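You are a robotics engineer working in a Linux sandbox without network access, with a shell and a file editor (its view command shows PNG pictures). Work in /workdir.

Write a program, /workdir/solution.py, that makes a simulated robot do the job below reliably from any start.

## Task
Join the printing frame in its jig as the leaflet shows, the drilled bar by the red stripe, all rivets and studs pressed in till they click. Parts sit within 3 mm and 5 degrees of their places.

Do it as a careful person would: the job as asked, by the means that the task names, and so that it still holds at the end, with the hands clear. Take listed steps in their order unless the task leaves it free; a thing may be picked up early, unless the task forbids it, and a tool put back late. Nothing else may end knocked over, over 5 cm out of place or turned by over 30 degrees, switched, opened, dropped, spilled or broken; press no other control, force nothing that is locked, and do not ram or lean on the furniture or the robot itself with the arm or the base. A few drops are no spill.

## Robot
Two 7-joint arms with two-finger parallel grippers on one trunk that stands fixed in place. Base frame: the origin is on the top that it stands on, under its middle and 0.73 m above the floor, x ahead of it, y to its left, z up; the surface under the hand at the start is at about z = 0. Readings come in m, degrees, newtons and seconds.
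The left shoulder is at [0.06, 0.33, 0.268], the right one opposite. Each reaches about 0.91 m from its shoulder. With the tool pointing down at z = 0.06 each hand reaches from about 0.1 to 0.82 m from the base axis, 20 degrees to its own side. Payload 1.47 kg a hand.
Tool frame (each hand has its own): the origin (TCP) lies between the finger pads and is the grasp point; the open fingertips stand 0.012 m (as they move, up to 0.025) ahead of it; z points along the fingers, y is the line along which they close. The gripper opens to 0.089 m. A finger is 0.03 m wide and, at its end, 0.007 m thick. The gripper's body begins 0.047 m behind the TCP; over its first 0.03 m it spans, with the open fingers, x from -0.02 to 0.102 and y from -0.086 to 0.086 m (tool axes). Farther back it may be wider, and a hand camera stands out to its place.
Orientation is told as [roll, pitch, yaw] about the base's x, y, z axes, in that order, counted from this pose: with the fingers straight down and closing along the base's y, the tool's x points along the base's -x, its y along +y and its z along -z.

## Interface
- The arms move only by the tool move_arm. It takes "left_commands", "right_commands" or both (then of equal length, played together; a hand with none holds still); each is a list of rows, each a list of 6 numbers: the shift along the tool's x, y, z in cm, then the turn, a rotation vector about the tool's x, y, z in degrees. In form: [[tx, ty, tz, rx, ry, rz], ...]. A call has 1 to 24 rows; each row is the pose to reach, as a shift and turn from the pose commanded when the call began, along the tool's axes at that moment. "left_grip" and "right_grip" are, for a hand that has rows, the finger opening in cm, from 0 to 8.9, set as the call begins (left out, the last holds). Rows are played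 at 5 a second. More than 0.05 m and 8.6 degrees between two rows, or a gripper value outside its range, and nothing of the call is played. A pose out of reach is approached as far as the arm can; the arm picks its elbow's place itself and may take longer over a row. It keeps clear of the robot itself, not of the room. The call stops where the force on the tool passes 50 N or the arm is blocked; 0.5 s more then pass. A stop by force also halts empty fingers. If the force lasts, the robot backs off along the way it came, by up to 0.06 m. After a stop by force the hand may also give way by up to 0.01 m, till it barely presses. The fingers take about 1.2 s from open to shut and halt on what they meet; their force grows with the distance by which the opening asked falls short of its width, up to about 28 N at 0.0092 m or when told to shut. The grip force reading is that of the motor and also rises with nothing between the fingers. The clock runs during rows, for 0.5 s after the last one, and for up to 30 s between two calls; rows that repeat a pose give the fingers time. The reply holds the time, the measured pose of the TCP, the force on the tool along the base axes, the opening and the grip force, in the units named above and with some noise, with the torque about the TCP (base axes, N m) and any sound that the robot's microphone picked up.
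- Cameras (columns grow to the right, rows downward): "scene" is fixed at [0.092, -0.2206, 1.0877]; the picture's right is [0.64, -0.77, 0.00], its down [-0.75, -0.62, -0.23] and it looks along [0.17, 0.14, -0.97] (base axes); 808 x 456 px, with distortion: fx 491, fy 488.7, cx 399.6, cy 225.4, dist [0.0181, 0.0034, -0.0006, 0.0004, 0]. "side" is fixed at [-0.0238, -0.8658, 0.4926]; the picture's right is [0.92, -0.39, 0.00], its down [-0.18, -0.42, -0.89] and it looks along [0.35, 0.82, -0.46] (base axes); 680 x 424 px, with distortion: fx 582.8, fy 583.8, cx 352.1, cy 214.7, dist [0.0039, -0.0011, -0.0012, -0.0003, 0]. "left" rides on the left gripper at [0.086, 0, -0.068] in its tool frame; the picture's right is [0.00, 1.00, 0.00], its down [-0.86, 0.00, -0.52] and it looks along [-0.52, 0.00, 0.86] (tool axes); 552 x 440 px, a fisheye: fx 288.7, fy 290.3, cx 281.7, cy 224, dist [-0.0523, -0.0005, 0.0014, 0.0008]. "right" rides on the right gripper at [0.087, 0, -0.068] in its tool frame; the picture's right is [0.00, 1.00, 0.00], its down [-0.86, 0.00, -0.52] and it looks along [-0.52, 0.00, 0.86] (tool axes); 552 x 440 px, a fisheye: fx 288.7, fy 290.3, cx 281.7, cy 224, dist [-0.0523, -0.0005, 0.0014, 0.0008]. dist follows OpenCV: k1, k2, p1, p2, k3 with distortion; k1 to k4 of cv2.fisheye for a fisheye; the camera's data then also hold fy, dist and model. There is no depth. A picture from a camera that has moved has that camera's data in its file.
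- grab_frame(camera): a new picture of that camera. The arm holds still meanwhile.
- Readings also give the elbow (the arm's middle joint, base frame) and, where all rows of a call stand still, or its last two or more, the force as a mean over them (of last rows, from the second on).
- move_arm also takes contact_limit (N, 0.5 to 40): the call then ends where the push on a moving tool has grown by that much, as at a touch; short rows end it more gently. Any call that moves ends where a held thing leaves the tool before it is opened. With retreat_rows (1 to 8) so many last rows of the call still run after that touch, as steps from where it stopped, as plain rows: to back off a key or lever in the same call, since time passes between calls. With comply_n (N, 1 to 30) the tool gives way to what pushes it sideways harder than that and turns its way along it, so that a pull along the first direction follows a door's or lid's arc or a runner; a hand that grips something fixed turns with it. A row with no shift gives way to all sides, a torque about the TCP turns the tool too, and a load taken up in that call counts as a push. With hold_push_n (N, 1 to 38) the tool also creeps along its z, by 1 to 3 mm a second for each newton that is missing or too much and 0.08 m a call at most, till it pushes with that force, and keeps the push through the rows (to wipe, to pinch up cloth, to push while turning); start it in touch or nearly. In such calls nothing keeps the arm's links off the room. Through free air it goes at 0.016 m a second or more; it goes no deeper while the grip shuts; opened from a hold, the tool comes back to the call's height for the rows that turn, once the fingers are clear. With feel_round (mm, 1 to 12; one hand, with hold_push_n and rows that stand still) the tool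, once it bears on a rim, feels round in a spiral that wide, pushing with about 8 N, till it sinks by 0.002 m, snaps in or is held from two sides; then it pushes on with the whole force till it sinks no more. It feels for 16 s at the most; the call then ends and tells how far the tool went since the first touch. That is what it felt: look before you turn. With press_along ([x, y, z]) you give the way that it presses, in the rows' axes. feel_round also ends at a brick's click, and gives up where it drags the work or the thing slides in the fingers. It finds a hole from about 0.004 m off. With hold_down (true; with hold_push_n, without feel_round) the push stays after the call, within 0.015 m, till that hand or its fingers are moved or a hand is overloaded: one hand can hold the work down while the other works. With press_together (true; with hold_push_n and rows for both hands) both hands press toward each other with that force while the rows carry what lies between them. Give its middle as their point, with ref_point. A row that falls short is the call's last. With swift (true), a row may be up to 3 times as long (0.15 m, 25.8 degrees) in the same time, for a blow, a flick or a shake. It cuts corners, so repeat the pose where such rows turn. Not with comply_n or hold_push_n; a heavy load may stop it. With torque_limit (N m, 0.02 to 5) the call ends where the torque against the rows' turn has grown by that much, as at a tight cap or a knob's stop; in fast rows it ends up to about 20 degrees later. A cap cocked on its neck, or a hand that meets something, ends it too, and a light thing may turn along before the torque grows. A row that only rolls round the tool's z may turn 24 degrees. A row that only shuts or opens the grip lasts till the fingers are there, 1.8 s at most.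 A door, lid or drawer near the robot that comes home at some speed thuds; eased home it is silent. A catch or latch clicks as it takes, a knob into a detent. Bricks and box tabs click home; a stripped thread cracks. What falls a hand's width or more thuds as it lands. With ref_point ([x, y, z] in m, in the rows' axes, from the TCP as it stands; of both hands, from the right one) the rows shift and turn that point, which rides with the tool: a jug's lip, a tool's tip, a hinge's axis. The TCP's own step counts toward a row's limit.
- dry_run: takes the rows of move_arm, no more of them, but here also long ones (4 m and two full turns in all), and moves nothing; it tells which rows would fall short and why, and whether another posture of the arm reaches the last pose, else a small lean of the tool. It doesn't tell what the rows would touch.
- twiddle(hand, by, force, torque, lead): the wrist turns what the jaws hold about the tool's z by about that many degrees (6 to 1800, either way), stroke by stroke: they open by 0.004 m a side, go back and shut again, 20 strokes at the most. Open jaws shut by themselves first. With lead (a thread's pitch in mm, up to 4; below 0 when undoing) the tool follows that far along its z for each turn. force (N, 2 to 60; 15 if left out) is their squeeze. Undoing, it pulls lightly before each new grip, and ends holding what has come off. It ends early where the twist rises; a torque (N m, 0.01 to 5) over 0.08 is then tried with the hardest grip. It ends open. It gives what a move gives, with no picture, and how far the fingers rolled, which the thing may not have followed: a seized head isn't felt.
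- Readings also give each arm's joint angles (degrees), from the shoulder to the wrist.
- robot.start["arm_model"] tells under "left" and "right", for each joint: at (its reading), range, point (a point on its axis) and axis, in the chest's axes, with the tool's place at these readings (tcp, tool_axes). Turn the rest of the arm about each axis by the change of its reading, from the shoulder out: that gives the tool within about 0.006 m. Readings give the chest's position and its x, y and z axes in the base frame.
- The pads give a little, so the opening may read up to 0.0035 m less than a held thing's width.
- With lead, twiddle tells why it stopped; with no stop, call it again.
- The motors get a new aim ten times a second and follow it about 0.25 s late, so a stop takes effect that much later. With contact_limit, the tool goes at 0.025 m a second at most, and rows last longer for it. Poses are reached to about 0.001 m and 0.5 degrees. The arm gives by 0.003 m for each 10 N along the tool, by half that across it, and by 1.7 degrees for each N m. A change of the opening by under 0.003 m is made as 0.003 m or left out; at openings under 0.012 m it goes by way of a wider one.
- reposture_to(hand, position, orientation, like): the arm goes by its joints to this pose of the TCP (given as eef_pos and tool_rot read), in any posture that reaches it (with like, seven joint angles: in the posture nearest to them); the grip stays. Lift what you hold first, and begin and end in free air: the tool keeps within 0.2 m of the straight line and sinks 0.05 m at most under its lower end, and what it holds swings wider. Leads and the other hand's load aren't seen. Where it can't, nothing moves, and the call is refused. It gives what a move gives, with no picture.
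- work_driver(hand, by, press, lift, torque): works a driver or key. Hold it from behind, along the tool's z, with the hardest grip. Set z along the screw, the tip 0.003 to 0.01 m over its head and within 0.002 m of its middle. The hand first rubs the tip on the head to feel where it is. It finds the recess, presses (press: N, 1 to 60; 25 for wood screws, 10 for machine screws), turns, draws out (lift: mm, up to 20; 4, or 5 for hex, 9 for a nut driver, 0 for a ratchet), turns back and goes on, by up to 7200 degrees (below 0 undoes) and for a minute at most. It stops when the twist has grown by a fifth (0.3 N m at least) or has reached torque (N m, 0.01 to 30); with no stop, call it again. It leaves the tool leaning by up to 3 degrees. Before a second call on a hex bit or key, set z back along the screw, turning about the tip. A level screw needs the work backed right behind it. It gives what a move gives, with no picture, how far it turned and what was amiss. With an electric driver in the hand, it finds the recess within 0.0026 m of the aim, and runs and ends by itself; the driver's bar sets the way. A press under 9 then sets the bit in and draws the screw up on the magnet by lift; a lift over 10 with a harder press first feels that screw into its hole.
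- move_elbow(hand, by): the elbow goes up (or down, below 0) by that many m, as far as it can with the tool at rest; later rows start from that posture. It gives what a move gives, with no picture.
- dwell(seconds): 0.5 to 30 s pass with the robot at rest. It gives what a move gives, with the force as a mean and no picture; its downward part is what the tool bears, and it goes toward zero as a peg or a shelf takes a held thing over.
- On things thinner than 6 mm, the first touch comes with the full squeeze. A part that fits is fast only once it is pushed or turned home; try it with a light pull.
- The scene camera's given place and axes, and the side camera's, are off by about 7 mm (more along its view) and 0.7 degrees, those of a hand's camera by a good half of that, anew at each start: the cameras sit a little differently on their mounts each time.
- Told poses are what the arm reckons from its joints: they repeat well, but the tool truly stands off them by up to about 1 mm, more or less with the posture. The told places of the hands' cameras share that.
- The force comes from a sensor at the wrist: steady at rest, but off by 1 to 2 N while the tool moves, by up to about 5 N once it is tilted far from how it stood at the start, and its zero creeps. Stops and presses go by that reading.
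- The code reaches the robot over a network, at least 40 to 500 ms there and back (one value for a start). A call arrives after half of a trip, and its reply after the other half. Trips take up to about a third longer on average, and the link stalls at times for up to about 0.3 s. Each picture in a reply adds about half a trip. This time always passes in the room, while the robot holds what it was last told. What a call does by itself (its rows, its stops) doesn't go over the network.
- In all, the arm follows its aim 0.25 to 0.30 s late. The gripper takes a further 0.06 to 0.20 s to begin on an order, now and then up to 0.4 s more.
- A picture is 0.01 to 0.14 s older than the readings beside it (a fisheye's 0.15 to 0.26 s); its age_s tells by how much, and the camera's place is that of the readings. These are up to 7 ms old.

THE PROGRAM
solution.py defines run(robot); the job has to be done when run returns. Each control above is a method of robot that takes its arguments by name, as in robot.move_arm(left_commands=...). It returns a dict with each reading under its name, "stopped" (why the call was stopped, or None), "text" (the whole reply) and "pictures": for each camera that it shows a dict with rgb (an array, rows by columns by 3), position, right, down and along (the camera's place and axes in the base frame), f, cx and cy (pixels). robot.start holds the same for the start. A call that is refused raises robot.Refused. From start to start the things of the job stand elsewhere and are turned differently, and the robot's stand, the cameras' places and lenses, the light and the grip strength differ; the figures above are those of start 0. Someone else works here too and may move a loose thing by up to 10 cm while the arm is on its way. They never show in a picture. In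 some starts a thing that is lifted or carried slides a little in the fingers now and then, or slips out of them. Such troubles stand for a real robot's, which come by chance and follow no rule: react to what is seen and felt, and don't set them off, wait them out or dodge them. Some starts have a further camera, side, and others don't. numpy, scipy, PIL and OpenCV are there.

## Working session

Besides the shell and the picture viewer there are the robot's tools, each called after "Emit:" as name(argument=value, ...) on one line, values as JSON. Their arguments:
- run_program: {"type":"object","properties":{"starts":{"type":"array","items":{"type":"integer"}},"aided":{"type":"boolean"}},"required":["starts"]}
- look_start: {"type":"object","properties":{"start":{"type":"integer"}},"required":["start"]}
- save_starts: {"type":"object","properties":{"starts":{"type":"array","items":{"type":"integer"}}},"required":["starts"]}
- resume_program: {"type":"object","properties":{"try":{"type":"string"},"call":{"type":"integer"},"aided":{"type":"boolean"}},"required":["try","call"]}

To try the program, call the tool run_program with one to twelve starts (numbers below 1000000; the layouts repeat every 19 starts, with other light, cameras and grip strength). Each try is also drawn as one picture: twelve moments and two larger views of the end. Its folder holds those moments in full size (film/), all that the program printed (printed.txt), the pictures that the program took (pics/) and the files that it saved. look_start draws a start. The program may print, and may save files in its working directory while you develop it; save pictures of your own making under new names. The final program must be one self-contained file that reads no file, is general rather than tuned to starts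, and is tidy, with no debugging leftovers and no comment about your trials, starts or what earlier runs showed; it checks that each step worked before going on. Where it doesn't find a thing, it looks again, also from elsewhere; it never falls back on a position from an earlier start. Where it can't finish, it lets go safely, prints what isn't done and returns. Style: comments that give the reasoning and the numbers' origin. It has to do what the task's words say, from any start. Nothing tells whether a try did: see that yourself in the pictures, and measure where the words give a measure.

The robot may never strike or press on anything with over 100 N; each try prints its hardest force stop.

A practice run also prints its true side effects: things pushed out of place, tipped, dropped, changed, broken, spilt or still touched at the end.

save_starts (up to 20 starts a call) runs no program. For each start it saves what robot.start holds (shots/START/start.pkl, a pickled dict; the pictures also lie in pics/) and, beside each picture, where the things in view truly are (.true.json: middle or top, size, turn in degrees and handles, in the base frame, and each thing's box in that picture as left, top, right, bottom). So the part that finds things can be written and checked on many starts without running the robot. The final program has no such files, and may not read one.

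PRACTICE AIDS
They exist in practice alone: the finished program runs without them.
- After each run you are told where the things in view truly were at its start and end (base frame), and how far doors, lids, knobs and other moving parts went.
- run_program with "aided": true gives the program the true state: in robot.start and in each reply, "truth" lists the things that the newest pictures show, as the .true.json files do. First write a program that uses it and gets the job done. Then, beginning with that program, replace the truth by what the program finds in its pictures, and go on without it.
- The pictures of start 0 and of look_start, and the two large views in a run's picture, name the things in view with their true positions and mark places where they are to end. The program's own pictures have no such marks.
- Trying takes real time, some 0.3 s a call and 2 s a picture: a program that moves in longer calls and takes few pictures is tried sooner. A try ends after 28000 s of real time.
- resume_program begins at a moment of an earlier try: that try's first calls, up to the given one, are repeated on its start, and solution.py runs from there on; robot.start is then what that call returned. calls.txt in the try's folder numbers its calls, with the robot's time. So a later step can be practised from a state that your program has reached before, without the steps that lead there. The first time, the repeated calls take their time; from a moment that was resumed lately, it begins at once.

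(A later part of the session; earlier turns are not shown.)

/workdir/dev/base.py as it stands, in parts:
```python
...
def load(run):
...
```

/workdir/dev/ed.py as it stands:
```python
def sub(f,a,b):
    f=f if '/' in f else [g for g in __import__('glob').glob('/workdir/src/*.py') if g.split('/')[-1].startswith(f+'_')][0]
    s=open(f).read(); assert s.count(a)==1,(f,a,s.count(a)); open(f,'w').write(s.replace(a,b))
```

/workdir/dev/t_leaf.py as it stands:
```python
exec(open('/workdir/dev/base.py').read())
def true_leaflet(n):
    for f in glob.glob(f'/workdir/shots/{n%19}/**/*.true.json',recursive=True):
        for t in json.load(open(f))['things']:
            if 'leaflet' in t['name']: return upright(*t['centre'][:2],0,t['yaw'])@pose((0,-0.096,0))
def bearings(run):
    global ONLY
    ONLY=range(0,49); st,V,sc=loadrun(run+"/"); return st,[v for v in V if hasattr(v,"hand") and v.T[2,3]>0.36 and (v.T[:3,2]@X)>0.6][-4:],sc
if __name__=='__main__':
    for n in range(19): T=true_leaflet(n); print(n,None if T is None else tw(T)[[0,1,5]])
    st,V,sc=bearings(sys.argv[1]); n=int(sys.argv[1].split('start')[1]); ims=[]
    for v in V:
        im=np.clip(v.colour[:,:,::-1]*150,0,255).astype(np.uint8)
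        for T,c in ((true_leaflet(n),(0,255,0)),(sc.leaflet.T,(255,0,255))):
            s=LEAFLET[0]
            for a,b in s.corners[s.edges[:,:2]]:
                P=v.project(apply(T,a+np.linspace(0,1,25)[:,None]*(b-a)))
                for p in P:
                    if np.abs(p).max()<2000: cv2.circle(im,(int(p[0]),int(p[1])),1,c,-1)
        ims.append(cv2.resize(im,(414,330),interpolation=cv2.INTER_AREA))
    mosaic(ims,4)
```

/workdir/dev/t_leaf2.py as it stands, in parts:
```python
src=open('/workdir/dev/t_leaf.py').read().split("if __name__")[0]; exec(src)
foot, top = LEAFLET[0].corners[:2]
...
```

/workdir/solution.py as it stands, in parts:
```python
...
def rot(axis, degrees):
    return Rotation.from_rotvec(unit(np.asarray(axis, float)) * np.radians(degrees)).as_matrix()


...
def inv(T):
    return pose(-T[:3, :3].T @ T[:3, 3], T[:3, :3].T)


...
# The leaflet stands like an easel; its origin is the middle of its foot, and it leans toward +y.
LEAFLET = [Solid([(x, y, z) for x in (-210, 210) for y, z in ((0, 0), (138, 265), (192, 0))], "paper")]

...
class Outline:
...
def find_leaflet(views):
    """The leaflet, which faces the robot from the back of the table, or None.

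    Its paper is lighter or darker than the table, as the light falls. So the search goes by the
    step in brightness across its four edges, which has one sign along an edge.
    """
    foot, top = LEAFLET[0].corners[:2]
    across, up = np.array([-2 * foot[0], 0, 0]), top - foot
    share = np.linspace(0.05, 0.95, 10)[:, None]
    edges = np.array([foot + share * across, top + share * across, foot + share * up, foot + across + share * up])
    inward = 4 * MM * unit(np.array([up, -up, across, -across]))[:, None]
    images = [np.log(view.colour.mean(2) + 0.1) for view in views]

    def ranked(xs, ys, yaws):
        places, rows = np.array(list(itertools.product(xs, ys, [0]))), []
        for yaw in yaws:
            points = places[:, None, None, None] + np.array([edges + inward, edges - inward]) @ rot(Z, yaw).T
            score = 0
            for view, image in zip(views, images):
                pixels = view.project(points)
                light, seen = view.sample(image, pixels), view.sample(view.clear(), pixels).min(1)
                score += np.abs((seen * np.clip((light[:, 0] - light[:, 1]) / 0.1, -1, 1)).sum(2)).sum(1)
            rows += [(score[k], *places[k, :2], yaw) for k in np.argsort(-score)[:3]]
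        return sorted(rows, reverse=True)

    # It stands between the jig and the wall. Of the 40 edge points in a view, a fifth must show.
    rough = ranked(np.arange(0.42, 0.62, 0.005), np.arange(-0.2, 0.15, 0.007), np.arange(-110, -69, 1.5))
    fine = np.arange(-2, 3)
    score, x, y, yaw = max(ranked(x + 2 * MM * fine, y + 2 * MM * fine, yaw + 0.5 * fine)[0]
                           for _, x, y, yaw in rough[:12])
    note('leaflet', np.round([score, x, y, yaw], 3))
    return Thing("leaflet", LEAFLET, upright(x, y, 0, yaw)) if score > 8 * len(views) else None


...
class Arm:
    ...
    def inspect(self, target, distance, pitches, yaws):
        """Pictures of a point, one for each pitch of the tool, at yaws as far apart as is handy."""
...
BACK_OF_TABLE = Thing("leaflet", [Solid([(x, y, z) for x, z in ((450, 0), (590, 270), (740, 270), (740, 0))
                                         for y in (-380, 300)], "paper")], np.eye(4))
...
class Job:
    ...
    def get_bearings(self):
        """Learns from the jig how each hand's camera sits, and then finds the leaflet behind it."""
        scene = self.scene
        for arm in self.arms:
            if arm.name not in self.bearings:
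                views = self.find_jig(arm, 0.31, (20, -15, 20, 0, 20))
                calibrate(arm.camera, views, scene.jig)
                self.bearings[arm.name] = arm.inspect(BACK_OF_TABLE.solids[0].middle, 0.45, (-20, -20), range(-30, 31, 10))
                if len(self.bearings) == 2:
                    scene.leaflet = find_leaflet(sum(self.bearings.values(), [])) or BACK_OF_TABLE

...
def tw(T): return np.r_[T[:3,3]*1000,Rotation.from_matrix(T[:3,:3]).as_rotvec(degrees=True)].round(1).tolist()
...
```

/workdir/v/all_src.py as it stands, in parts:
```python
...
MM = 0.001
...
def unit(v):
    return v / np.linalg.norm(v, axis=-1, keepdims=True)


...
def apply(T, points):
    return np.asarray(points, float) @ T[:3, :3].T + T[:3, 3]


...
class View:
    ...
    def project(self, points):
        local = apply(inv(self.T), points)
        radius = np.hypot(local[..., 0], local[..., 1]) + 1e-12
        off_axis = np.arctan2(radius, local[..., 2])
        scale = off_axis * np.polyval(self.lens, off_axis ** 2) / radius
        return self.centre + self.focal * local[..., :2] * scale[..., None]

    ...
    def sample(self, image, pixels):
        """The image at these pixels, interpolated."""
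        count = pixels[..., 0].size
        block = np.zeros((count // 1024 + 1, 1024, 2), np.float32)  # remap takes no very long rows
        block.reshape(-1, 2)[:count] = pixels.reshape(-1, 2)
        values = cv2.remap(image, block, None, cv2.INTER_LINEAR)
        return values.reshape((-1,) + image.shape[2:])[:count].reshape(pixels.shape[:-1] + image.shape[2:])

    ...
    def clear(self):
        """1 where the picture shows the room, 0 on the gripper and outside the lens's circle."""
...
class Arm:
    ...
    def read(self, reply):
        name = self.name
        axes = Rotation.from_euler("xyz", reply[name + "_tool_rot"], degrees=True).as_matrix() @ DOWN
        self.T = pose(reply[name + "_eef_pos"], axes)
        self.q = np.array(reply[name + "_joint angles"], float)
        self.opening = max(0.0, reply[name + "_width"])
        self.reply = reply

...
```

View /workdir/v/a.png

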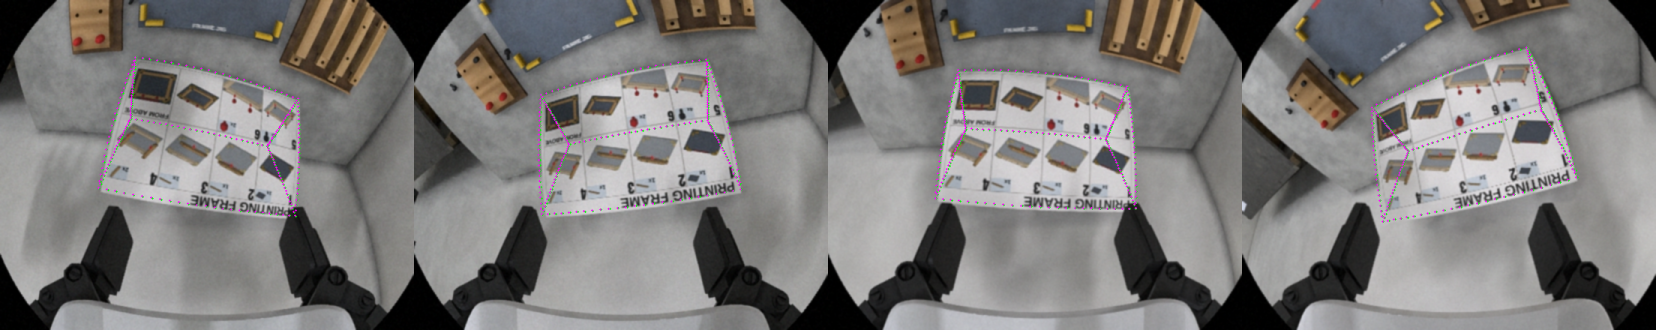

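```bash
cd /workdir && cat > dev/t_leaf3.py <<'E'
src=open('/workdir/dev/t_leaf.py').read().split("if __name__")[0]; exec(src)
D=[]
for run in '023_start90 023_start71 023_start83 023_start98 023_start94 023_start66'.split():
    st,V,sc=bearings(run); T=true_leaflet(int(run.split('start')[1]))
    D+=[(v,np.log(v.colour.mean(2)+0.1),T) for v in V]
def edge(a,b,n):
    s=0; P=a+np.linspace(.05,.95,20)[:,None]*(b-a)
    for v,im,T in D:
        p=v.project(apply(T,np.array([P+n,P-n])*MM)); l=v.sample(im,p); s+=(v.sample(v.clear(),p).min(0)*np.clip((l[0]-l[1])/.15,-1,1)).mean()
    return s/len(D)
u=unit(np.array([0,138,265.]))
print('top'); 
for y in range(126,160,4): print(y,[ '%.2f'%edge(np.array([-200,y,z]),np.array([200,y,z]),-1.5*u) for z in range(256,292,3)])
print('foot',[(y,'%.2f'%edge(np.array([-200,y,0]),np.array([200,y,0]),1.5*u)) for y in range(-8,9,2)])
for s in (-1,1): print('side',[(x,'%.2f'%edge(np.array([s*x,0,0]),np.array([s*x,138,265]),-1.5*s*X)) for x in range(206,219,2)])
print([t for f in glob.glob('/workdir/shots/14/**/*scene.true.json',recursive=True) for t in json.load(open(f))['things'] if 'leaflet' in t['name']])
E
OMP_NUM_THREADS=1 python dev/t_leaf3.py
```

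```text
top
126 ['0.17', '0.12', '-0.11', '-0.00', '-0.00', '-0.39', '-0.28', '0.56', '0.87', '0.38', '-0.00', '-0.05']
130 ['0.17', '-0.02', '-0.06', '0.07', '-0.34', '-0.40', '0.39', '0.91', '0.54', '0.02', '-0.05', '-0.05']
134 ['0.12', '-0.05', '0.07', '-0.26', '-0.45', '0.16', '0.90', '0.72', '0.06', '-0.05', '-0.05', '-0.05']
138 ['0.07', '0.05', '-0.21', '-0.45', '-0.07', '0.87', '0.87', '0.15', '-0.05', '-0.05', '-0.05', '-0.04']
142 ['0.10', '-0.19', '-0.44', '-0.23', '0.78', '0.93', '0.32', '-0.05', '-0.05', '-0.05', '-0.04', '-0.03']
146 ['-0.08', '-0.41', '-0.32', '0.59', '0.95', '0.54', '-0.04', '-0.05', '-0.05', '-0.05', '-0.03', '-0.03']
150 ['-0.35', '-0.40', '0.33', '0.95', '0.76', '0.00', '-0.05', '-0.06', '-0.05', '-0.04', '-0.03', '-0.04']
154 ['-0.44', '0.06', '0.94', '0.90', '0.09', '-0.05', '-0.05', '-0.05', '-0.04', '-0.03', '-0.03', '-0.03']
158 ['-0.16', '0.86', '0.95', '0.25', '-0.05', '-0.05', '-0.05', '-0.04', '-0.03', '-0.03', '-0.04', '-0.04']
foot [(-8, '-0.23'), (-6, '-0.24'), (-4, '-0.11'), (-2, '0.34'), (0, '0.89'), (2, '0.92'), (4, '0.44'), (6, '-0.12'), (8, '-0.17')]
side [(206, '0.46'), (208, '0.78'), (210, '0.80'), (212, '0.60'), (214, '0.25'), (216, '0.01'), (218, '-0.05')]
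side [(206, '0.35'), (208, '0.67'), (210, '0.71'), (212, '0.51'), (214, '0.19'), (216, '0.02'), (218, '-0.02')]
[{'name': 'frame leaflet', 'centre': [0.646, -0.033, 0.133], 'size': [0.42, 0.193, 0.265], 'yaw': -96.0, 'tilt': 0, 'foot_top_z': [0.0, 0.265], 'box': [156, -8, 433, 185]}]
```

```bash
cd /workdir && python - <<'E'
exec(open('dev/ed.py').read())
sub('bb','((0, 0), (138, 265), (192, 0))','((0, 0), (142, 270), (193, 0))')
sub('dd',"Of the 40 edge points in a view, a fifth must show.","Of the 40 edge points in a view, half must show.")
sub('dd',"if score > 8 * len(views)","if score > 20 * len(views)")
sub('g','''                self.bearings[arm.name] = arm.inspect(BACK_OF_TABLE.solids[0].middle, 0.45, (-20, -20), range(-30, 31, 10))
''','''                # From the front and 0.45 m off, all four edges of the leaflet are in the picture.
                ahead = BACK_OF_TABLE.solids[0].middle
                self.bearings[arm.name] = arm.inspect(ahead, 0.45, (-20, -20), range(-30, 31, 10))
''')
E
cat > dev/t_leaf4.py <<'E'
src=open('/workdir/dev/t_leaf.py').read().split("if __name__")[0]; exec(src)
for run in '023_start90 023_start71 023_start83 023_start98 023_start94 023_start66'.split():
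    st,V,sc=bearings(run); T=true_leaflet(int(run.split('start')[1])); print(tw(inv(T)@find_leaflet(V).T))
E
OMP_NUM_THREADS=1 python dev/t_leaf4.py; python dev/final.py; python dev/unused.py; awk 'length>120' solution.py; wc -l solution.py; grep -n "note(\|checkpoint\|truth\|REC\b" solution.py; cat dev/final.py dev/head.txt; cat src/z_run.py
```

```text
leaflet [149.17    0.552  -0.025 -95.5  ]
[1.87 1.68 0.   0.   0.   0.5 ]
leaflet [152.976   0.552  -0.027 -95.   ]
[3.86 1.89 0.   0.   0.   1.  ]
leaflet [153.93    0.547  -0.029 -84.5  ]
[1.77 1.49 0.   0.   0.   0.5 ]
leaflet [157.304   0.501   0.001 -91.5  ]
[2.28 2.02 0.   0.   0.   0.5 ]
leaflet [157.928   0.494   0.015 -81.5  ]
[0.78 0.97 0.   0.   0.   0.5 ]
leaflet [153.483   0.543   0.038 -95.   ]
[2.86 1.78 0.   0.   0.   1.  ]
2294 lines; longest 119
def run
2302 solution.py
import glob,re
s=''.join(open(f).read() for f in sorted(glob.glob('/workdir/src/[a-z]*.py')))
s=''.join(l for l in s.splitlines(True) if not re.match(r'\s*(note|checkpoint)\(',l))
head=open('/workdir/dev/head.txt').read()
open('/workdir/solution.py','w').write(head+s)
print(len(s.splitlines()),'lines; longest',max(map(len,s.splitlines())))
"""Joins the printing frame in its jig, in the order that the leaflet shows: the drilled long bar by the
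red stripe, the plain long bar, the two short bars, four rivets at the corners, two studs in the drilled bar.

Everything is measured with the hands' cameras, by fitting the edges of known shapes to the pictures. Each
part is looked at before it is taken, in the fingers, and in its place; the last millimetres go by touch. A
part that lies badly for its purpose is first laid down elsewhere. After any trouble the hand backs off,
the work is looked over, and the job goes on from what is seen.
"""


def run(robot):
    job = Job(robot)
    try:
        job.work()
    finally:
        job.finish()
        print("Not done: " + ", ".join(job.undone()) if job.undone() else "The frame is joined.")
```

```bash
cd /workdir && python - <<'E'
exec(open('dev/ed.py').read())
sub('dd',"    inward = 4 * MM * unit(","    inward = unit(")
sub('dd',"def ranked(xs, ys, yaws):","def ranked(xs, ys, yaws, reach):")
sub('dd',"            points = places[:, None, None, None] + np.array([edges + inward, edges - inward]) @ rot(Z, yaw).T\n","            points = places[:, None, None, None] + sides @ rot(Z, yaw).T\n")
sub('dd',"        places, rows = np.array(list(itertools.product(xs, ys, [0]))), []\n","        places, rows = np.array(list(itertools.product(xs, ys, [0]))), []\n        sides = np.array([edges + reach * inward, edges - reach * inward])\n")
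sub('dd',"np.arange(-110, -69, 1.5))","np.arange(-110, -69, 1.5), 4 * MM)")
sub('dd',"yaw + 0.5 * fine)[0]","yaw + 0.5 * fine, 1.5 * MM)[0]")
E
OMP_NUM_THREADS=1 python dev/t_leaf4.py; python dev/final.py; awk 'length>120' solution.py
```

```text
leaflet [141.563   0.551  -0.023 -96.   ]
[-0.02  0.48  0.    0.    0.    0.  ]
leaflet [144.743   0.552  -0.023 -96.   ]
[-0.12  1.47  0.    0.    0.    0.  ]
leaflet [144.922   0.547  -0.027 -85.   ]
[-0.22  1.66  0.    0.    0.    0.  ]
leaflet [148.483   0.501   0.003 -92.   ]
[0.28 1.95 0.   0.   0.   0.  ]
leaflet [147.911   0.494   0.017 -82.   ]
[-1.2   1.24  0.    0.    0.    0.  ]
leaflet [145.321   0.543   0.041 -96.   ]
[-0.12  1.47  0.    0.    0.    0.  ]
2295 lines; longest 119
```

```bash
cd /workdir && rm -rf v/src_backup_10 && cp -r src v/src_backup_10 && diff -r v/src_backup_8 src | grep '^>' | cut -c1-135; python -c "import ast;ast.parse(open('solution.py').read())"; md5sum solution.py
```

```text
> LEAFLET = [Solid([(x, y, z) for x in (-210, 210) for y, z in ((0, 0), (142, 270), (193, 0))], "paper")]
>     inward = unit(np.array([up, -up, across, -across]))[:, None]
>     def ranked(xs, ys, yaws, reach):
>         sides = np.array([edges + reach * inward, edges - reach * inward])
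>             points = places[:, None, None, None] + sides @ rot(Z, yaw).T
>     # It stands between the jig and the wall. Of the 40 edge points in a view, half must show.
>     rough = ranked(np.arange(0.42, 0.62, 0.005), np.arange(-0.2, 0.15, 0.007), np.arange(-110, -69, 1.5), 4 * MM)
>     score, x, y, yaw = max(ranked(x + 2 * MM * fine, y + 2 * MM * fine, yaw + 0.5 * fine, 1.5 * MM)[0]
>     return Thing("leaflet", LEAFLET, upright(x, y, 0, yaw)) if score > 20 * len(views) else None
>         others, spine = [*known, *bars], np.outer(np.linspace(-55 * MM, 55 * MM, 12), X)
>         self.clicks = 0  # that were heard during its moves
>         self.clicks += bool(re.search(r"heard:.*(snap|click)", reply["text"]))
>     def inspect(self, target, distance, pitches, yaws):
>         """Pictures of a point, one for each pitch of the tool, at yaws as far apart as is handy."""
>             for yaw, farther in itertools.product(yaws, (1, 1.3)):
>     def pinned(self, names):
>         """Of these steps, those of pins, and with them the steps of the bars that they go through."""
>         return {other for name in names if STEPS[name][0] in PINS for other in (name, *self.pierced(name))}
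> 
>     def inward(self, name):
>         """How far a long bar lies inward of its place, at the end that does so more."""
>         ends = apply(inv(self.jig.T) @ self.built[name].T, [0.117 * X, -0.117 * X])
>         return abs(STEPS[name][1][1, 3]) - np.abs(ends[:, 1]).min()
> 
>         self.bearings = {}  # for each arm whose camera is calibrated, its pictures of the leaflet
>         return self.use(arm).inspect(np.array(target), distance, pitches, np.arange(0, 360, 30) + 11 * self.retries())
>         """Learns from the jig how each hand's camera sits, and then finds the leaflet behind it."""
>                 # From the front and 0.45 m off, all four edges of the leaflet are in the picture.
>                 ahead = BACK_OF_TABLE.solids[0].middle
>                 self.bearings[arm.name] = arm.inspect(ahead, 0.45, (-20, -20), range(-30, 31, 10))
>         fast = scene.pinned(self.done)  # what has clicked in doesn't come out again
>         def rank(part):  # a bar that lies on the jig is in the way of any other
>             return self.doubt(part) - 3 * (kind in BARS and self.scene.jig.gap(part.position) < 0.03)
> 
>             return sorted((part for part in self.scene.loose if part.kind == kind), key=rank)
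>             if part.kind == "short bar" and not self.closed_up and name not in scene.pinned(scene.built):
>                 # One end may have stayed 12 mm up, on a long bar. It is then taken out again.
>                 guesses = [part.at(place @ pose(6 * MM * Z, rot(Y, tilt)) @ local) for tilt in (3.7, -3.7)]
>                 tilted, more = best_fit(guesses, views, BAR_BELOW, (6, 4, 3), others, place[:3, :3])
>                 note('tilted', tw(inv(place) @ tilted.T), 'support %.2f against %.2f' % (more, share))
>                 if more > max(share + 0.08, 0.6) and (tilted.position - place[:3, 3])[2] > 3 * MM:
>                     scene.loose.insert(0, scene.built.pop(name).at(inv(change) @ tilted.T))
>                     self.done.discard(name)
>                     raise Trouble("one end of the %s isn't down" % name)
>                 if scene.inward(other) > (0 if self.retries() else 0.7 * MM):
>                     self.shove(other, scene.inward(other) + 1.3 * MM)
>             if scene.inward("plain long bar") > 4.5 * MM:
>                 raise Trouble("the short bars don't hold the long ones apart")
>         it can only be on the lead-in of the stops. If just one end lands, the bar pivots between
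>         the pads and the hand gets halfway down; it then takes a firmer push to level it again.
>         for tries, aside in enumerate((0, 0, 1.4, -1.4, 2.8, -2.8)):
>             arm.feel(shifted(U, -4.5 * MM * Z), limit=14 if tries else 8)
>             if height < (2.5 if short else 5) * MM:
>         earlier = arm.clicks
>             clicked, proud = arm.clicks > earlier, arm.T[2, 3] - T[2, 3]
9e60868dea30225c229451a18fdb0ced  solution.py
```

Emit:
run_program(starts=[101,102,103,104,105,106,107,108,109,110,111,112])

```text
start 101: the program ran to its end; ended at 878 s after 452 calls; force stops 0; side effects: none; picture: runs/024_start101/film.png
truly, at the start (base frame, m): frame jig middle [0.358, -0.061, 0.015], turned -90.0 degrees; short bar middle [0.343, 0.349, 0.021], turned -17.0 degrees; drilled long bar middle [0.3, 0.302, 0.021], turned -13.0 degrees; short bar middle [0.308, 0.238, 0.021], turned -17.0 degrees; plain long bar middle [0.291, 0.182, 0.021], turned -17.0 degrees; black push rivet middle [0.345, -0.335, 0.028], turned -90.0 degrees; black push rivet middle [0.344, -0.454, 0.007], turned -119.0 degrees; black push rivet middle [0.321, -0.252, 0.007], turned -80.0 degrees; black push rivet middle [0.41, -0.395, 0.028], turned -90.0 degrees; red register stud middle [0.475, -0.336, 0.036], turned -90.0 degrees; red register stud middle [0.475, -0.396, 0.036], turned -90.0 degrees; rivet board middle [0.41, -0.365, 0.017], turned -90.0 degrees; frame leaflet middle [0.606, -0.033, 0.133], turned -90.0 degrees; timber board middle [0.32, 0.265, 0.009], turned -107.0 degrees
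truly, at the end (base frame, m): frame jig middle [0.358, -0.061, 0.015], turned -90.0 degrees; short bar middle [0.359, 0.056, 0.024], turned -180.0 degrees; drilled long bar middle [0.451, -0.06, 0.024], turned 90.0 degrees; short bar middle [0.359, -0.177, 0.024], turned -180.0 degrees; plain long bar middle [0.267, -0.06, 0.024], turned 90.0 degrees; black push rivet middle [0.267, 0.057, 0.031], turned -141.0 degrees; black push rivet middle [0.267, -0.177, 0.031], turned -94.0 degrees; black push rivet middle [0.451, 0.057, 0.031], turned 147.0 degrees; black push rivet middle [0.451, -0.177, 0.031], turned 179.0 degrees; red register stud middle [0.451, -0.01, 0.039], turned 1.0 degrees; red register stud middle [0.451, -0.11, 0.039], turned -123.0 degrees; rivet board middle [0.41, -0.365, 0.017], turned -90.0 degrees; timber board middle [0.32, 0.265, 0.009], turned -107.0 degrees
The frame is joined.

start 102: the program ran to its end; ended at 724 s after 417 calls; force stops 0; side effects: none; picture: runs/024_start102/film.png
truly, at the start (base frame, m): frame jig middle [0.308, -0.055, 0.015], turned -10.0 degrees; short bar middle [0.32, 0.357, 0.021], turned 9.0 degrees; drilled long bar middle [0.329, 0.3, 0.021], turned 9.0 degrees; short bar middle [0.338, 0.242, 0.021], turned 9.0 degrees; plain long bar middle [0.346, 0.185, 0.021], turned 9.0 degrees; black push rivet middle [0.327, -0.396, 0.028], turned -90.0 degrees; black push rivet middle [0.327, -0.456, 0.028], turned -90.0 degrees; black push rivet middle [0.392, -0.236, 0.007], turned 30.0 degrees; black push rivet middle [0.392, -0.456, 0.028], turned -90.0 degrees; red register stud middle [0.457, -0.396, 0.036], turned -90.0 degrees; red register stud middle [0.457,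 -0.456, 0.036], turned -90.0 degrees; frame leaflet middle [0.64, -0.019, 0.133], turned -85.0 degrees; rivet board middle [0.392, -0.426, 0.017], turned -90.0 degrees; timber board middle [0.336, 0.271, 0.009], turned -81.0 degrees
truly, at the end (base frame, m): frame jig middle [0.308, -0.055, 0.015], turned -10.0 degrees; short bar middle [0.193, -0.034, 0.024], turned -100.0 degrees; drilled long bar middle [0.325, 0.036, 0.024], turned -10.0 degrees; short bar middle [0.424, -0.076, 0.024], turned 80.0 degrees; plain long bar middle [0.292, -0.145, 0.024], turned -10.0 degrees; black push rivet middle [0.21, 0.057, 0.031], turned -161.0 degrees; black push rivet middle [0.177, -0.124, 0.031], turned -61.0 degrees; black push rivet middle [0.407, -0.166, 0.031], turned -54.0 degrees; black push rivet middle [0.44, 0.015, 0.031], turned -20.0 degrees; red register stud middle [0.276, 0.045, 0.039], turned -129.0 degrees; red register stud middle [0.374, 0.027, 0.039], turned 138.0 degrees; rivet board middle [0.392, -0.426, 0.017], turned -90.0 degrees; timber board middle [0.336, 0.271, 0.009], turned -81.0 degrees
The frame is joined.

start 103: the program ran to its end; ended at 927 s after 513 calls; force stops 0; side effects: none; picture: runs/024_start103/film.png
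truly, at the start (base frame, m): frame jig middle [0.358, -0.061, 0.015], turned -90.0 degrees; short bar middle [0.326, 0.361, 0.021], turned -1.0 degrees; drilled long bar middle [0.325, 0.303, 0.021], turned -1.0 degrees; short bar middle [0.325, 0.245, 0.021], turned -1.0 degrees; plain long bar middle [0.324, 0.187, 0.021], turned -1.0 degrees; black push rivet middle [0.293, -0.331, 0.028], turned -90.0 degrees; black push rivet middle [0.33, -0.454, 0.007], turned -101.0 degrees; black push rivet middle [0.349, -0.268, 0.007], turned -178.0 degrees; black push rivet middle [0.376, -0.456, 0.016], turned -73.0 degrees; red register stud middle [0.423, -0.331, 0.036], turned -90.0 degrees; red register stud middle [0.423, -0.391, 0.036], turned -90.0 degrees; rivet board middle [0.358, -0.361, 0.017], turned -90.0 degrees; frame leaflet middle [0.615, -0.081, 0.133], turned -96.0 degrees; timber board middle [0.328, 0.274, 0.009], turned -91.0 degrees
truly, at the end (base frame, m): frame jig middle [0.358, -0.061, 0.015], turned -90.0 degrees; short bar middle [0.359, 0.056, 0.024], turned 180.0 degrees; drilled long bar middle [0.451, -0.06, 0.024], turned 90.0 degrees; short bar middle [0.359, -0.178, 0.024], turned 180.0 degrees; plain long bar middle [0.267, -0.06, 0.024], turned 90.0 degrees; black push rivet middle [0.451, -0.177, 0.031], turned -81.0 degrees; black push rivet middle [0.451, 0.057, 0.031], turned 132.0 degrees; black push rivet middle [0.267, -0.177, 0.031], turned -14.0 degrees; black push rivet middle [0.267, 0.057, 0.031], turned -170.0 degrees; red register stud middle [0.451, -0.01, 0.039], turned -40.0 degrees; red register stud middle [0.451, -0.11, 0.039], turned -44.0 degrees; rivet board middle [0.358, -0.361, 0.017], turned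 -90.0 degrees; timber board middle [0.328, 0.274, 0.009], turned -91.0 degrees
The frame is joined.

start 104: the program ran to its end; ended at 1009 s after 560 calls; force stops 0; side effects: none; picture: runs/024_start104/film.png
truly, at the start (base frame, m): frame jig middle [0.338, -0.009, 0.015], turned -173.0 degrees; short bar middle [0.289, 0.399, 0.021], turned 10.0 degrees; drilled long bar middle [0.299, 0.342, 0.021], turned 10.0 degrees; short bar middle [0.309, 0.285, 0.021], turned 10.0 degrees; plain long bar middle [0.32, 0.228, 0.021], turned 10.0 degrees; black push rivet middle [0.285, -0.167, 0.016], turned 155.0 degrees; black push rivet middle [0.301, -0.33, 0.012], turned -105.0 degrees; black push rivet middle [0.345, -0.227, 0.028], turned -89.0 degrees; black push rivet middle [0.397, -0.364, 0.007], turned 134.0 degrees; red register stud middle [0.41, -0.225, 0.036], turned -89.0 degrees; red register stud middle [0.411, -0.285, 0.036], turned -89.0 degrees; frame leaflet middle [0.637, 0.031, 0.133], turned -96.0 degrees; rivet board middle [0.346, -0.257, 0.017], turned -89.0 degrees; timber board middle [0.307, 0.314, 0.009], turned -80.0 degrees
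truly, at the end (base frame, m): frame jig middle [0.338, -0.009, 0.015], turned -173.0 degrees; short bar middle [0.455, 0.006, 0.024], turned 97.0 degrees; drilled long bar middle [0.35, -0.1, 0.024], turned 7.0 degrees; short bar middle [0.222, -0.023, 0.024], turned -83.0 degrees; plain long bar middle [0.327, 0.083, 0.024], turned 7.0 degrees; black push rivet middle [0.467, -0.086, 0.031], turned 68.0 degrees; black push rivet middle [0.211, 0.068, 0.031], turned -2.0 degrees; black push rivet middle [0.234, -0.115, 0.031], turned -32.0 degrees; black push rivet middle [0.443, 0.097, 0.031], turned -69.0 degrees; red register stud middle [0.4, -0.094, 0.039], turned 174.0 degrees; red register stud middle [0.301, -0.106, 0.039], turned -133.0 degrees; timber board middle [0.307, 0.314, 0.009], turned -80.0 degrees; rivet board middle [0.346, -0.257, 0.017], turned -89.0 degrees
third rivet: the rivet has slipped out of the fingers
The frame is joined.

start 105: the program ran to its end; ended at 841 s after 437 calls; force stops 0; side effects: none; picture: runs/024_start105/film.png
truly, at the start (base frame, m): frame jig middle [0.358, -0.061, 0.015], turned -90.0 degrees; short bar middle [0.314, 0.367, 0.019], turned -172.0 degrees; drilled long bar middle [0.372, 0.271, 0.021], turned -2.0 degrees; short bar middle [0.369, 0.213, 0.021], turned -2.0 degrees; plain long bar middle [0.348, 0.15, 0.021], turned 173.0 degrees; black push rivet middle [0.322, -0.237, 0.007], turned 103.0 degrees; black push rivet middle [0.364, -0.411, 0.028], turned -105.0 degrees; black push rivet middle [0.394, -0.271, 0.007], turned -24.0 degrees; black push rivet middle [0.427, -0.428, 0.028], turned -105.0 degrees; red register stud middle [0.505, -0.387, 0.036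], turned -105.0 degrees; red register stud middle [0.489, -0.445, 0.036], turned -105.0 degrees; frame leaflet middle [0.64, -0.051, 0.133], turned -90.0 degrees; timber board middle [0.373, 0.242, 0.009], turned -92.0 degrees; rivet board middle [0.435, -0.399, 0.017], turned -105.0 degrees
truly, at the end (base frame, m): frame jig middle [0.358, -0.061, 0.015], turned -90.0 degrees; short bar middle [0.359, 0.057, 0.024], turned 0.0 degrees; drilled long bar middle [0.451, -0.06, 0.024], turned 90.0 degrees; short bar middle [0.359, -0.177, 0.024], turned 180.0 degrees; plain long bar middle [0.267, -0.06, 0.024], turned 90.0 degrees; black push rivet middle [0.267, -0.177, 0.031], turned -18.0 degrees; black push rivet middle [0.267, 0.057, 0.031], turned -75.0 degrees; black push rivet middle [0.451, 0.057, 0.031], turned -78.0 degrees; black push rivet middle [0.451, -0.177, 0.031], turned 165.0 degrees; red register stud middle [0.451, -0.01, 0.039], turned -136.0 degrees; red register stud middle [0.451, -0.11, 0.039], turned -56.0 degrees; rivet board middle [0.435, -0.399, 0.017], turned -105.0 degrees; timber board middle [0.373, 0.242, 0.009], turned -92.0 degrees
The frame is joined.

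start 106: the program ran to its end; ended at 1019 s after 483 calls; force stops 0; side effects: none; picture: runs/024_start106/film.png
truly, at the start (base frame, m): frame jig middle [0.358, -0.061, 0.015], turned -90.0 degrees; short bar middle [0.301, 0.333, 0.021], turned 2.0 degrees; drilled long bar middle [0.34, 0.259, 0.021], turned 5.0 degrees; short bar middle [0.345, 0.201, 0.021], turned 5.0 degrees; plain long bar middle [0.35, 0.144, 0.021], turned 5.0 degrees; black push rivet middle [0.292, -0.304, 0.028], turned -104.0 degrees; black push rivet middle [0.298, -0.402, 0.016], turned 143.0 degrees; black push rivet middle [0.365, -0.228, 0.007], turned 132.0 degrees; black push rivet middle [0.328, -0.442, 0.007], turned 35.0 degrees; red register stud middle [0.418, -0.334, 0.036], turned -104.0 degrees; red register stud middle [0.404, -0.392, 0.036], turned -104.0 degrees; frame leaflet middle [0.629, -0.118, 0.133], turned -95.0 degrees; rivet board middle [0.348, -0.348, 0.017], turned -104.0 degrees; timber board middle [0.346, 0.231, 0.009], turned -85.0 degrees
truly, at the end (base frame, m): frame jig middle [0.358, -0.061, 0.015], turned -90.0 degrees; short bar middle [0.359, 0.056, 0.024], turned 0.0 degrees; drilled long bar middle [0.451, -0.061, 0.024], turned 90.0 degrees; short bar middle [0.359, -0.178, 0.024], turned 180.0 degrees; plain long bar middle [0.267, -0.06, 0.024], turned -90.0 degrees; black push rivet middle [0.451, -0.178, 0.031], turned -92.0 degrees; black push rivet middle [0.267, -0.177, 0.031], turned -40.0 degrees; black push rivet middle [0.267, 0.057, 0.031], turned -147.0 degrees; black push rivet middle [0.451, 0.056, 0.031], turned -19.0 degrees; red register stud middle [0.451, -0.011, 0.039], turned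 -177.0 degrees; red register stud middle [0.451, -0.111, 0.039], turned -174.0 degrees; rivet board middle [0.348, -0.348, 0.017], turned -104.0 degrees; timber board middle [0.346, 0.231, 0.009], turned -85.0 degrees
The frame is joined.

start 107: the program ran to its end; ended at 1081 s after 572 calls; force stops 0; side effects: none; picture: runs/024_start107/film.png
truly, at the start (base frame, m): frame jig middle [0.308, -0.011, 0.015], turned -90.0 degrees; short bar middle [0.257, 0.434, 0.013], turned 180.0 degrees; drilled long bar middle [0.289, 0.311, 0.021], turned -2.0 degrees; short bar middle [0.287, 0.253, 0.021], turned -2.0 degrees; plain long bar middle [0.285, 0.195, 0.021], turned -2.0 degrees; black push rivet middle [0.259, -0.222, 0.007], turned -166.0 degrees; black push rivet middle [0.257, -0.406, 0.007], turned -115.0 degrees; black push rivet middle [0.361, -0.225, 0.007], turned 43.0 degrees; black push rivet middle [0.351, -0.383, 0.016], turned 179.0 degrees; red register stud middle [0.397, -0.295, 0.036], turned -94.0 degrees; red register stud middle [0.394, -0.354, 0.036], turned -94.0 degrees; frame leaflet middle [0.594, -0.005, 0.133], turned -96.0 degrees; rivet board middle [0.331, -0.32, 0.017], turned -94.0 degrees
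truly, at the end (base frame, m): frame jig middle [0.308, -0.011, 0.015], turned -90.0 degrees; short bar middle [0.309, 0.107, 0.024], turned 180.0 degrees; drilled long bar middle [0.401, -0.01, 0.024], turned 90.0 degrees; short bar middle [0.309, -0.128, 0.024], turned 0.0 degrees; plain long bar middle [0.217, -0.01, 0.024], turned 90.0 degrees; black push rivet middle [0.401, -0.127, 0.031], turned 81.0 degrees; black push rivet middle [0.401, 0.107, 0.031], turned 17.0 degrees; black push rivet middle [0.217, 0.107, 0.031], turned -45.0 degrees; black push rivet middle [0.217, -0.127, 0.031], turned 37.0 degrees; red register stud middle [0.401, 0.04, 0.039], turned -43.0 degrees; red register stud middle [0.401, -0.06, 0.039], turned 56.0 degrees; rivet board middle [0.331, -0.32, 0.017], turned -94.0 degrees; timber board middle [0.291, 0.282, 0.009], turned -92.0 degrees
The frame is joined.

start 108: the program ran to its end; ended at 889 s after 467 calls; force stops 0; side effects: none; picture: runs/024_start108/film.png
truly, at the start (base frame, m): frame jig middle [0.308, -0.011, 0.015], turned -90.0 degrees; short bar middle [0.284, 0.398, 0.021], turned 9.0 degrees; drilled long bar middle [0.292, 0.341, 0.021], turned 9.0 degrees; short bar middle [0.301, 0.284, 0.021], turned 9.0 degrees; plain long bar middle [0.31, 0.226, 0.021], turned 9.0 degrees; black push rivet middle [0.255, -0.197, 0.007], turned -94.0 degrees; black push rivet middle [0.272, -0.342, 0.028], turned -119.0 degrees; black push rivet middle [0.298, -0.191, 0.007], turned 80.0 degrees; black push rivet middle [0.329, -0.374, 0.028], turned -119.0 degrees; red register stud middle [0.415, -0.354, 0.036], turned -119.0 degrees; red register stud middle [0.385, -0.406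, 0.036], turned -119.0 degrees; frame leaflet middle [0.591, 0.029, 0.133], turned -84.0 degrees; rivet board middle [0.343, -0.348, 0.017], turned -119.0 degrees; timber board middle [0.3, 0.313, 0.009], turned -81.0 degrees
truly, at the end (base frame, m): frame jig middle [0.308, -0.011, 0.015], turned -90.0 degrees; short bar middle [0.309, 0.107, 0.024], turned 180.0 degrees; drilled long bar middle [0.401, -0.01, 0.024], turned 90.0 degrees; short bar middle [0.309, -0.128, 0.024], turned 0.0 degrees; plain long bar middle [0.216, -0.01, 0.024], turned 90.0 degrees; black push rivet middle [0.216, -0.127, 0.031], turned 26.0 degrees; black push rivet middle [0.216, 0.107, 0.031], turned -128.0 degrees; black push rivet middle [0.401, 0.107, 0.031], turned -26.0 degrees; black push rivet middle [0.401, -0.127, 0.031], turned 29.0 degrees; red register stud middle [0.401, 0.04, 0.039], turned -149.0 degrees; red register stud middle [0.401, -0.06, 0.039], turned -29.0 degrees; rivet board middle [0.343, -0.348, 0.017], turned -119.0 degrees; timber board middle [0.3, 0.313, 0.009], turned -81.0 degrees
second short bar: the short bar has slipped out of the fingers
The frame is joined.

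start 109: the program ran to its end; ended at 1073 s after 508 calls; force stops 0; side effects: none; picture: runs/024_start109/film.png
truly, at the start (base frame, m): frame jig middle [0.318, -0.082, 0.015], turned 92.0 degrees; short bar middle [0.352, 0.303, 0.021], turned -4.0 degrees; drilled long bar middle [0.348, 0.245, 0.021], turned -4.0 degrees; short bar middle [0.345, 0.187, 0.021], turned -4.0 degrees; plain long bar middle [0.341, 0.129, 0.021], turned -4.0 degrees; black push rivet middle [0.333, -0.31, 0.028], turned -89.0 degrees; black push rivet middle [0.324, -0.414, 0.011], turned -87.0 degrees; black push rivet middle [0.378, -0.245, 0.007], turned -135.0 degrees; black push rivet middle [0.343, -0.478, 0.007], turned -92.0 degrees; red register stud middle [0.463, -0.307, 0.036], turned -89.0 degrees; red register stud middle [0.464, -0.367, 0.036], turned -89.0 degrees; frame leaflet middle [0.646, -0.033, 0.133], turned -96.0 degrees; rivet board middle [0.398, -0.338, 0.017], turned -89.0 degrees; timber board middle [0.349, 0.216, 0.009], turned -94.0 degrees
truly, at the end (base frame, m): frame jig middle [0.318, -0.082, 0.015], turned 92.0 degrees; short bar middle [0.322, -0.198, 0.024], turned -178.0 degrees; drilled long bar middle [0.227, -0.084, 0.024], turned -88.0 degrees; short bar middle [0.314, 0.035, 0.024], turned 2.0 degrees; plain long bar middle [0.41, -0.079, 0.024], turned 92.0 degrees; black push rivet middle [0.223, 0.033, 0.031], turned 4.0 degrees; black push rivet middle [0.406, 0.038, 0.031], turned -57.0 degrees; black push rivet middle [0.231, -0.201, 0.031], turned -139.0 degrees; black push rivet middle [0.414, -0.195, 0.031], turned 88.0 degrees; red register stud middle [0.228, -0.134, 0.039], turned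 -119.0 degrees; red register stud middle [0.225, -0.034, 0.039], turned -139.0 degrees; rivet board middle [0.398, -0.338, 0.017], turned -89.0 degrees; timber board middle [0.349, 0.216, 0.009], turned -94.0 degrees
truly, parts that move: white proof box lid flap turns from 90 (shut) to 0 (open) degrees: 0 at the start, 0 to 0 on the way, 0 at the end; white proof box lid turns from 90 (shut) to 0 (open) degrees: 0 at the start, 0 to 0 on the way, 0 at the end; white proof box left front ear turns from 90 (shut) to 0 (open) degrees: -0 at the start, -0 to -0 on the way, -0 at the end; white proof box front wall turns from 90 (shut) to 0 (open) degrees: -0 at the start, -0 to -0 on the way, -0 at the end; white proof box wall top turns from 90 (shut) to 0 (open) degrees: -0 at the start, -0 to -0 on the way, -0 at the end; white proof box left side turns from 90 (shut) to 0 (open) degrees: 0 at the start, 0 to 0 on the way, 0 at the end; white proof box back wall turns from 90 (shut) to 0 (open) degrees: -0 at the start, -0 to -0 on the way, -0 at the end; white proof box inner wall turns from 90 (shut) to 0 (open) degrees: -0 at the start, -0 to -0 on the way, -0 at the end
The frame is joined.

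start 110: the program ran to its end; ended at 1107 s after 554 calls; force stops 0; side effects: none; picture: runs/024_start110/film.png
truly, at the start (base frame, m): frame jig middle [0.281, -0.032, 0.015], turned -108.0 degrees; short bar middle [0.241, 0.417, 0.02], turned 161.0 degrees; drilled long bar middle [0.305, 0.322, 0.021], turned -1.0 degrees; short bar middle [0.338, 0.264, 0.021], turned -2.0 degrees; plain long bar middle [0.302, 0.206, 0.021], turned -1.0 degrees; black push rivet middle [0.305, -0.297, 0.012], turned 84.0 degrees; black push rivet middle [0.316, -0.402, 0.028], turned -81.0 degrees; black push rivet middle [0.389, -0.294, 0.016], turned -17.0 degrees; black push rivet middle [0.358, -0.434, 0.015], turned -50.0 degrees; red register stud middle [0.435, -0.322, 0.036], turned -81.0 degrees; red register stud middle [0.444, -0.381, 0.036], turned -81.0 degrees; frame leaflet middle [0.579, 0.024, 0.133], turned -92.0 degrees; rivet board middle [0.375, -0.362, 0.017], turned -81.0 degrees; timber board middle [0.307, 0.293, 0.009], turned -91.0 degrees
truly, at the end (base frame, m): frame jig middle [0.281, -0.032, 0.015], turned -108.0 degrees; short bar middle [0.318, 0.08, 0.024], turned 162.0 degrees; drilled long bar middle [0.369, -0.06, 0.024], turned 72.0 degrees; short bar middle [0.246, -0.143, 0.024], turned 162.0 degrees; plain long bar middle [0.195, -0.003, 0.024], turned -108.0 degrees; black push rivet middle [0.405, 0.051, 0.031], turned 174.0 degrees; black push rivet middle [0.334, -0.171, 0.031], turned 11.0 degrees; black push rivet middle [0.159, -0.115, 0.031], turned -154.0 degrees; black push rivet middle [0.231, 0.108, 0.031], turned -32.0 degrees; red register stud middle [0.385, -0.012, 0.039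], turned -128.0 degrees; red register stud middle [0.354, -0.108, 0.039], turned -70.0 degrees; rivet board middle [0.375, -0.362, 0.017], turned -81.0 degrees; timber board middle [0.307, 0.293, 0.009], turned -91.0 degrees
plain long bar: the fingers met something on their way to the plain bar
fourth rivet: the rivet has slipped out of the fingers
The frame is joined.

start 111: the program ran to its end; ended at 806 s after 458 calls; force stops 0; side effects: none; picture: runs/024_start111/film.png
truly, at the start (base frame, m): frame jig middle [0.308, -0.011, 0.015], turned -90.0 degrees; short bar middle [0.357, 0.412, 0.021], turned -32.0 degrees; drilled long bar middle [0.294, 0.341, 0.021], turned -11.0 degrees; short bar middle [0.283, 0.284, 0.021], turned -11.0 degrees; plain long bar middle [0.272, 0.227, 0.021], turned -11.0 degrees; black push rivet middle [0.322, -0.284, 0.016], turned 1.0 degrees; black push rivet middle [0.285, -0.43, 0.007], turned 22.0 degrees; black push rivet middle [0.339, -0.207, 0.007], turned -89.0 degrees; black push rivet middle [0.354, -0.386, 0.028], turned -104.0 degrees; red register stud middle [0.432, -0.344, 0.036], turned -104.0 degrees; red register stud middle [0.417, -0.402, 0.036], turned -104.0 degrees; frame leaflet middle [0.583, -0.016, 0.133], turned -85.0 degrees; rivet board middle [0.361, -0.357, 0.017], turned -104.0 degrees; timber board middle [0.291, 0.312, 0.009], turned -101.0 degrees
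truly, at the end (base frame, m): frame jig middle [0.308, -0.011, 0.015], turned -90.0 degrees; short bar middle [0.309, 0.107, 0.024], turned 180.0 degrees; drilled long bar middle [0.401, -0.01, 0.024], turned 90.0 degrees; short bar middle [0.309, -0.128, 0.024], turned 180.0 degrees; plain long bar middle [0.217, -0.01, 0.024], turned 90.0 degrees; black push rivet middle [0.217, -0.127, 0.031], turned 74.0 degrees; black push rivet middle [0.401, 0.107, 0.031], turned 160.0 degrees; black push rivet middle [0.217, 0.107, 0.031], turned -25.0 degrees; black push rivet middle [0.401, -0.127, 0.031], turned -135.0 degrees; red register stud middle [0.401, 0.04, 0.039], turned -15.0 degrees; red register stud middle [0.401, -0.06, 0.039], turned 106.0 degrees; rivet board middle [0.361, -0.357, 0.017], turned -104.0 degrees; timber board middle [0.291, 0.312, 0.009], turned -101.0 degrees
The frame is joined.

start 112: the program ran to its end; ended at 974 s after 477 calls; force stops 0; side effects: none; picture: runs/024_start112/film.png
truly, at the start (base frame, m): frame jig middle [0.308, -0.011, 0.015], turned -90.0 degrees; short bar middle [0.277, 0.418, 0.021], turned -4.0 degrees; drilled long bar middle [0.288, 0.337, 0.021], turned -13.0 degrees; short bar middle [0.275, 0.281, 0.021], turned -13.0 degrees; plain long bar middle [0.263, 0.224, 0.021], turned -13.0 degrees; black push rivet middle [0.313, -0.314, 0.028], turned -118.0 degrees; black push rivet middle [0.26, -0.405, 0.011], turned -124.0 degrees; black push rivet middle [0.272, -0.208, 0.007], turned 72.0 degrees; black push rivet middle [0.354, -0.436, 0.016], turned 175.0 degrees; red register stud middle [0.428, -0.375, 0.036], turned -118.0 degrees; red register stud middle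 [0.4, -0.428, 0.036], turned -118.0 degrees; frame leaflet middle [0.59, 0.021, 0.133], turned -84.0 degrees; rivet board middle [0.357, -0.371, 0.017], turned -118.0 degrees; timber board middle [0.285, 0.308, 0.009], turned -103.0 degrees
truly, at the end (base frame, m): frame jig middle [0.308, -0.011, 0.015], turned -90.0 degrees; short bar middle [0.309, 0.107, 0.024], turned 0.0 degrees; drilled long bar middle [0.401, -0.01, 0.024], turned 90.0 degrees; short bar middle [0.309, -0.128, 0.024], turned 0.0 degrees; plain long bar middle [0.217, -0.01, 0.024], turned 90.0 degrees; black push rivet middle [0.401, -0.127, 0.031], turned -107.0 degrees; black push rivet middle [0.401, 0.107, 0.031], turned -66.0 degrees; black push rivet middle [0.217, 0.107, 0.031], turned -20.0 degrees; black push rivet middle [0.217, -0.127, 0.031], turned 22.0 degrees; red register stud middle [0.401, 0.04, 0.039], turned 8.0 degrees; red register stud middle [0.401, -0.06, 0.039], turned -68.0 degrees; rivet board middle [0.357, -0.37, 0.017], turned -118.0 degrees; timber board middle [0.285, 0.308, 0.009], turned -103.0 degrees
The frame is joined.
```

View /workdir/runs/024_start110/film.png

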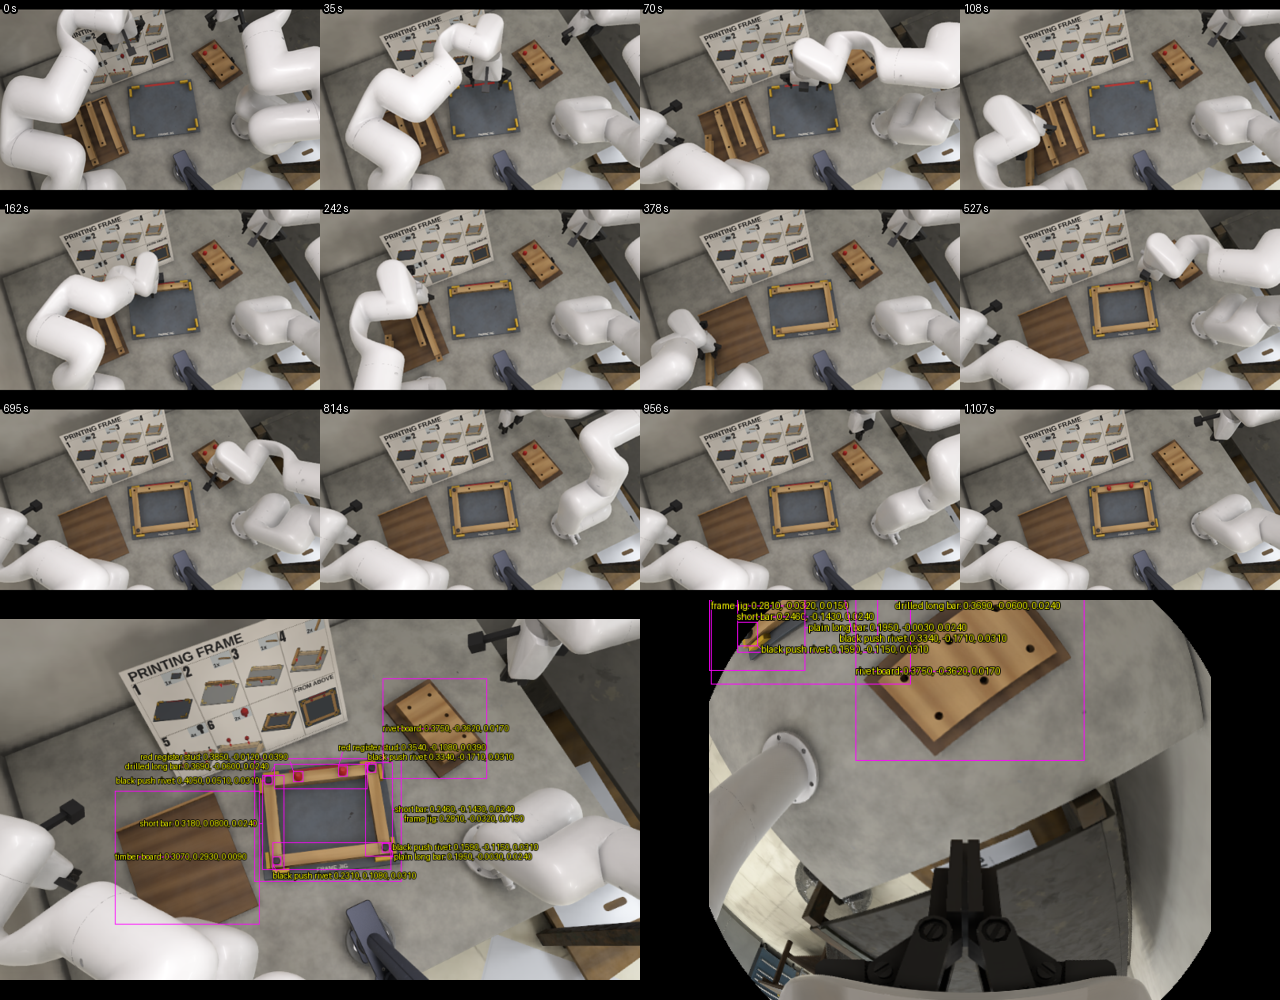

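```bash
cd /workdir && md5sum solution.py runs/024_start101/solution.py && cp solution.py v/final_024.py && grep -n -i "open(\|pickle\|truth\|start [0-9]\|trial\|debug\|TODO" solution.py | head
```

```text
9e60868dea30225c229451a18fdb0ced  solution.py
9e60868dea30225c229451a18fdb0ced  runs/024_start101/solution.py
```

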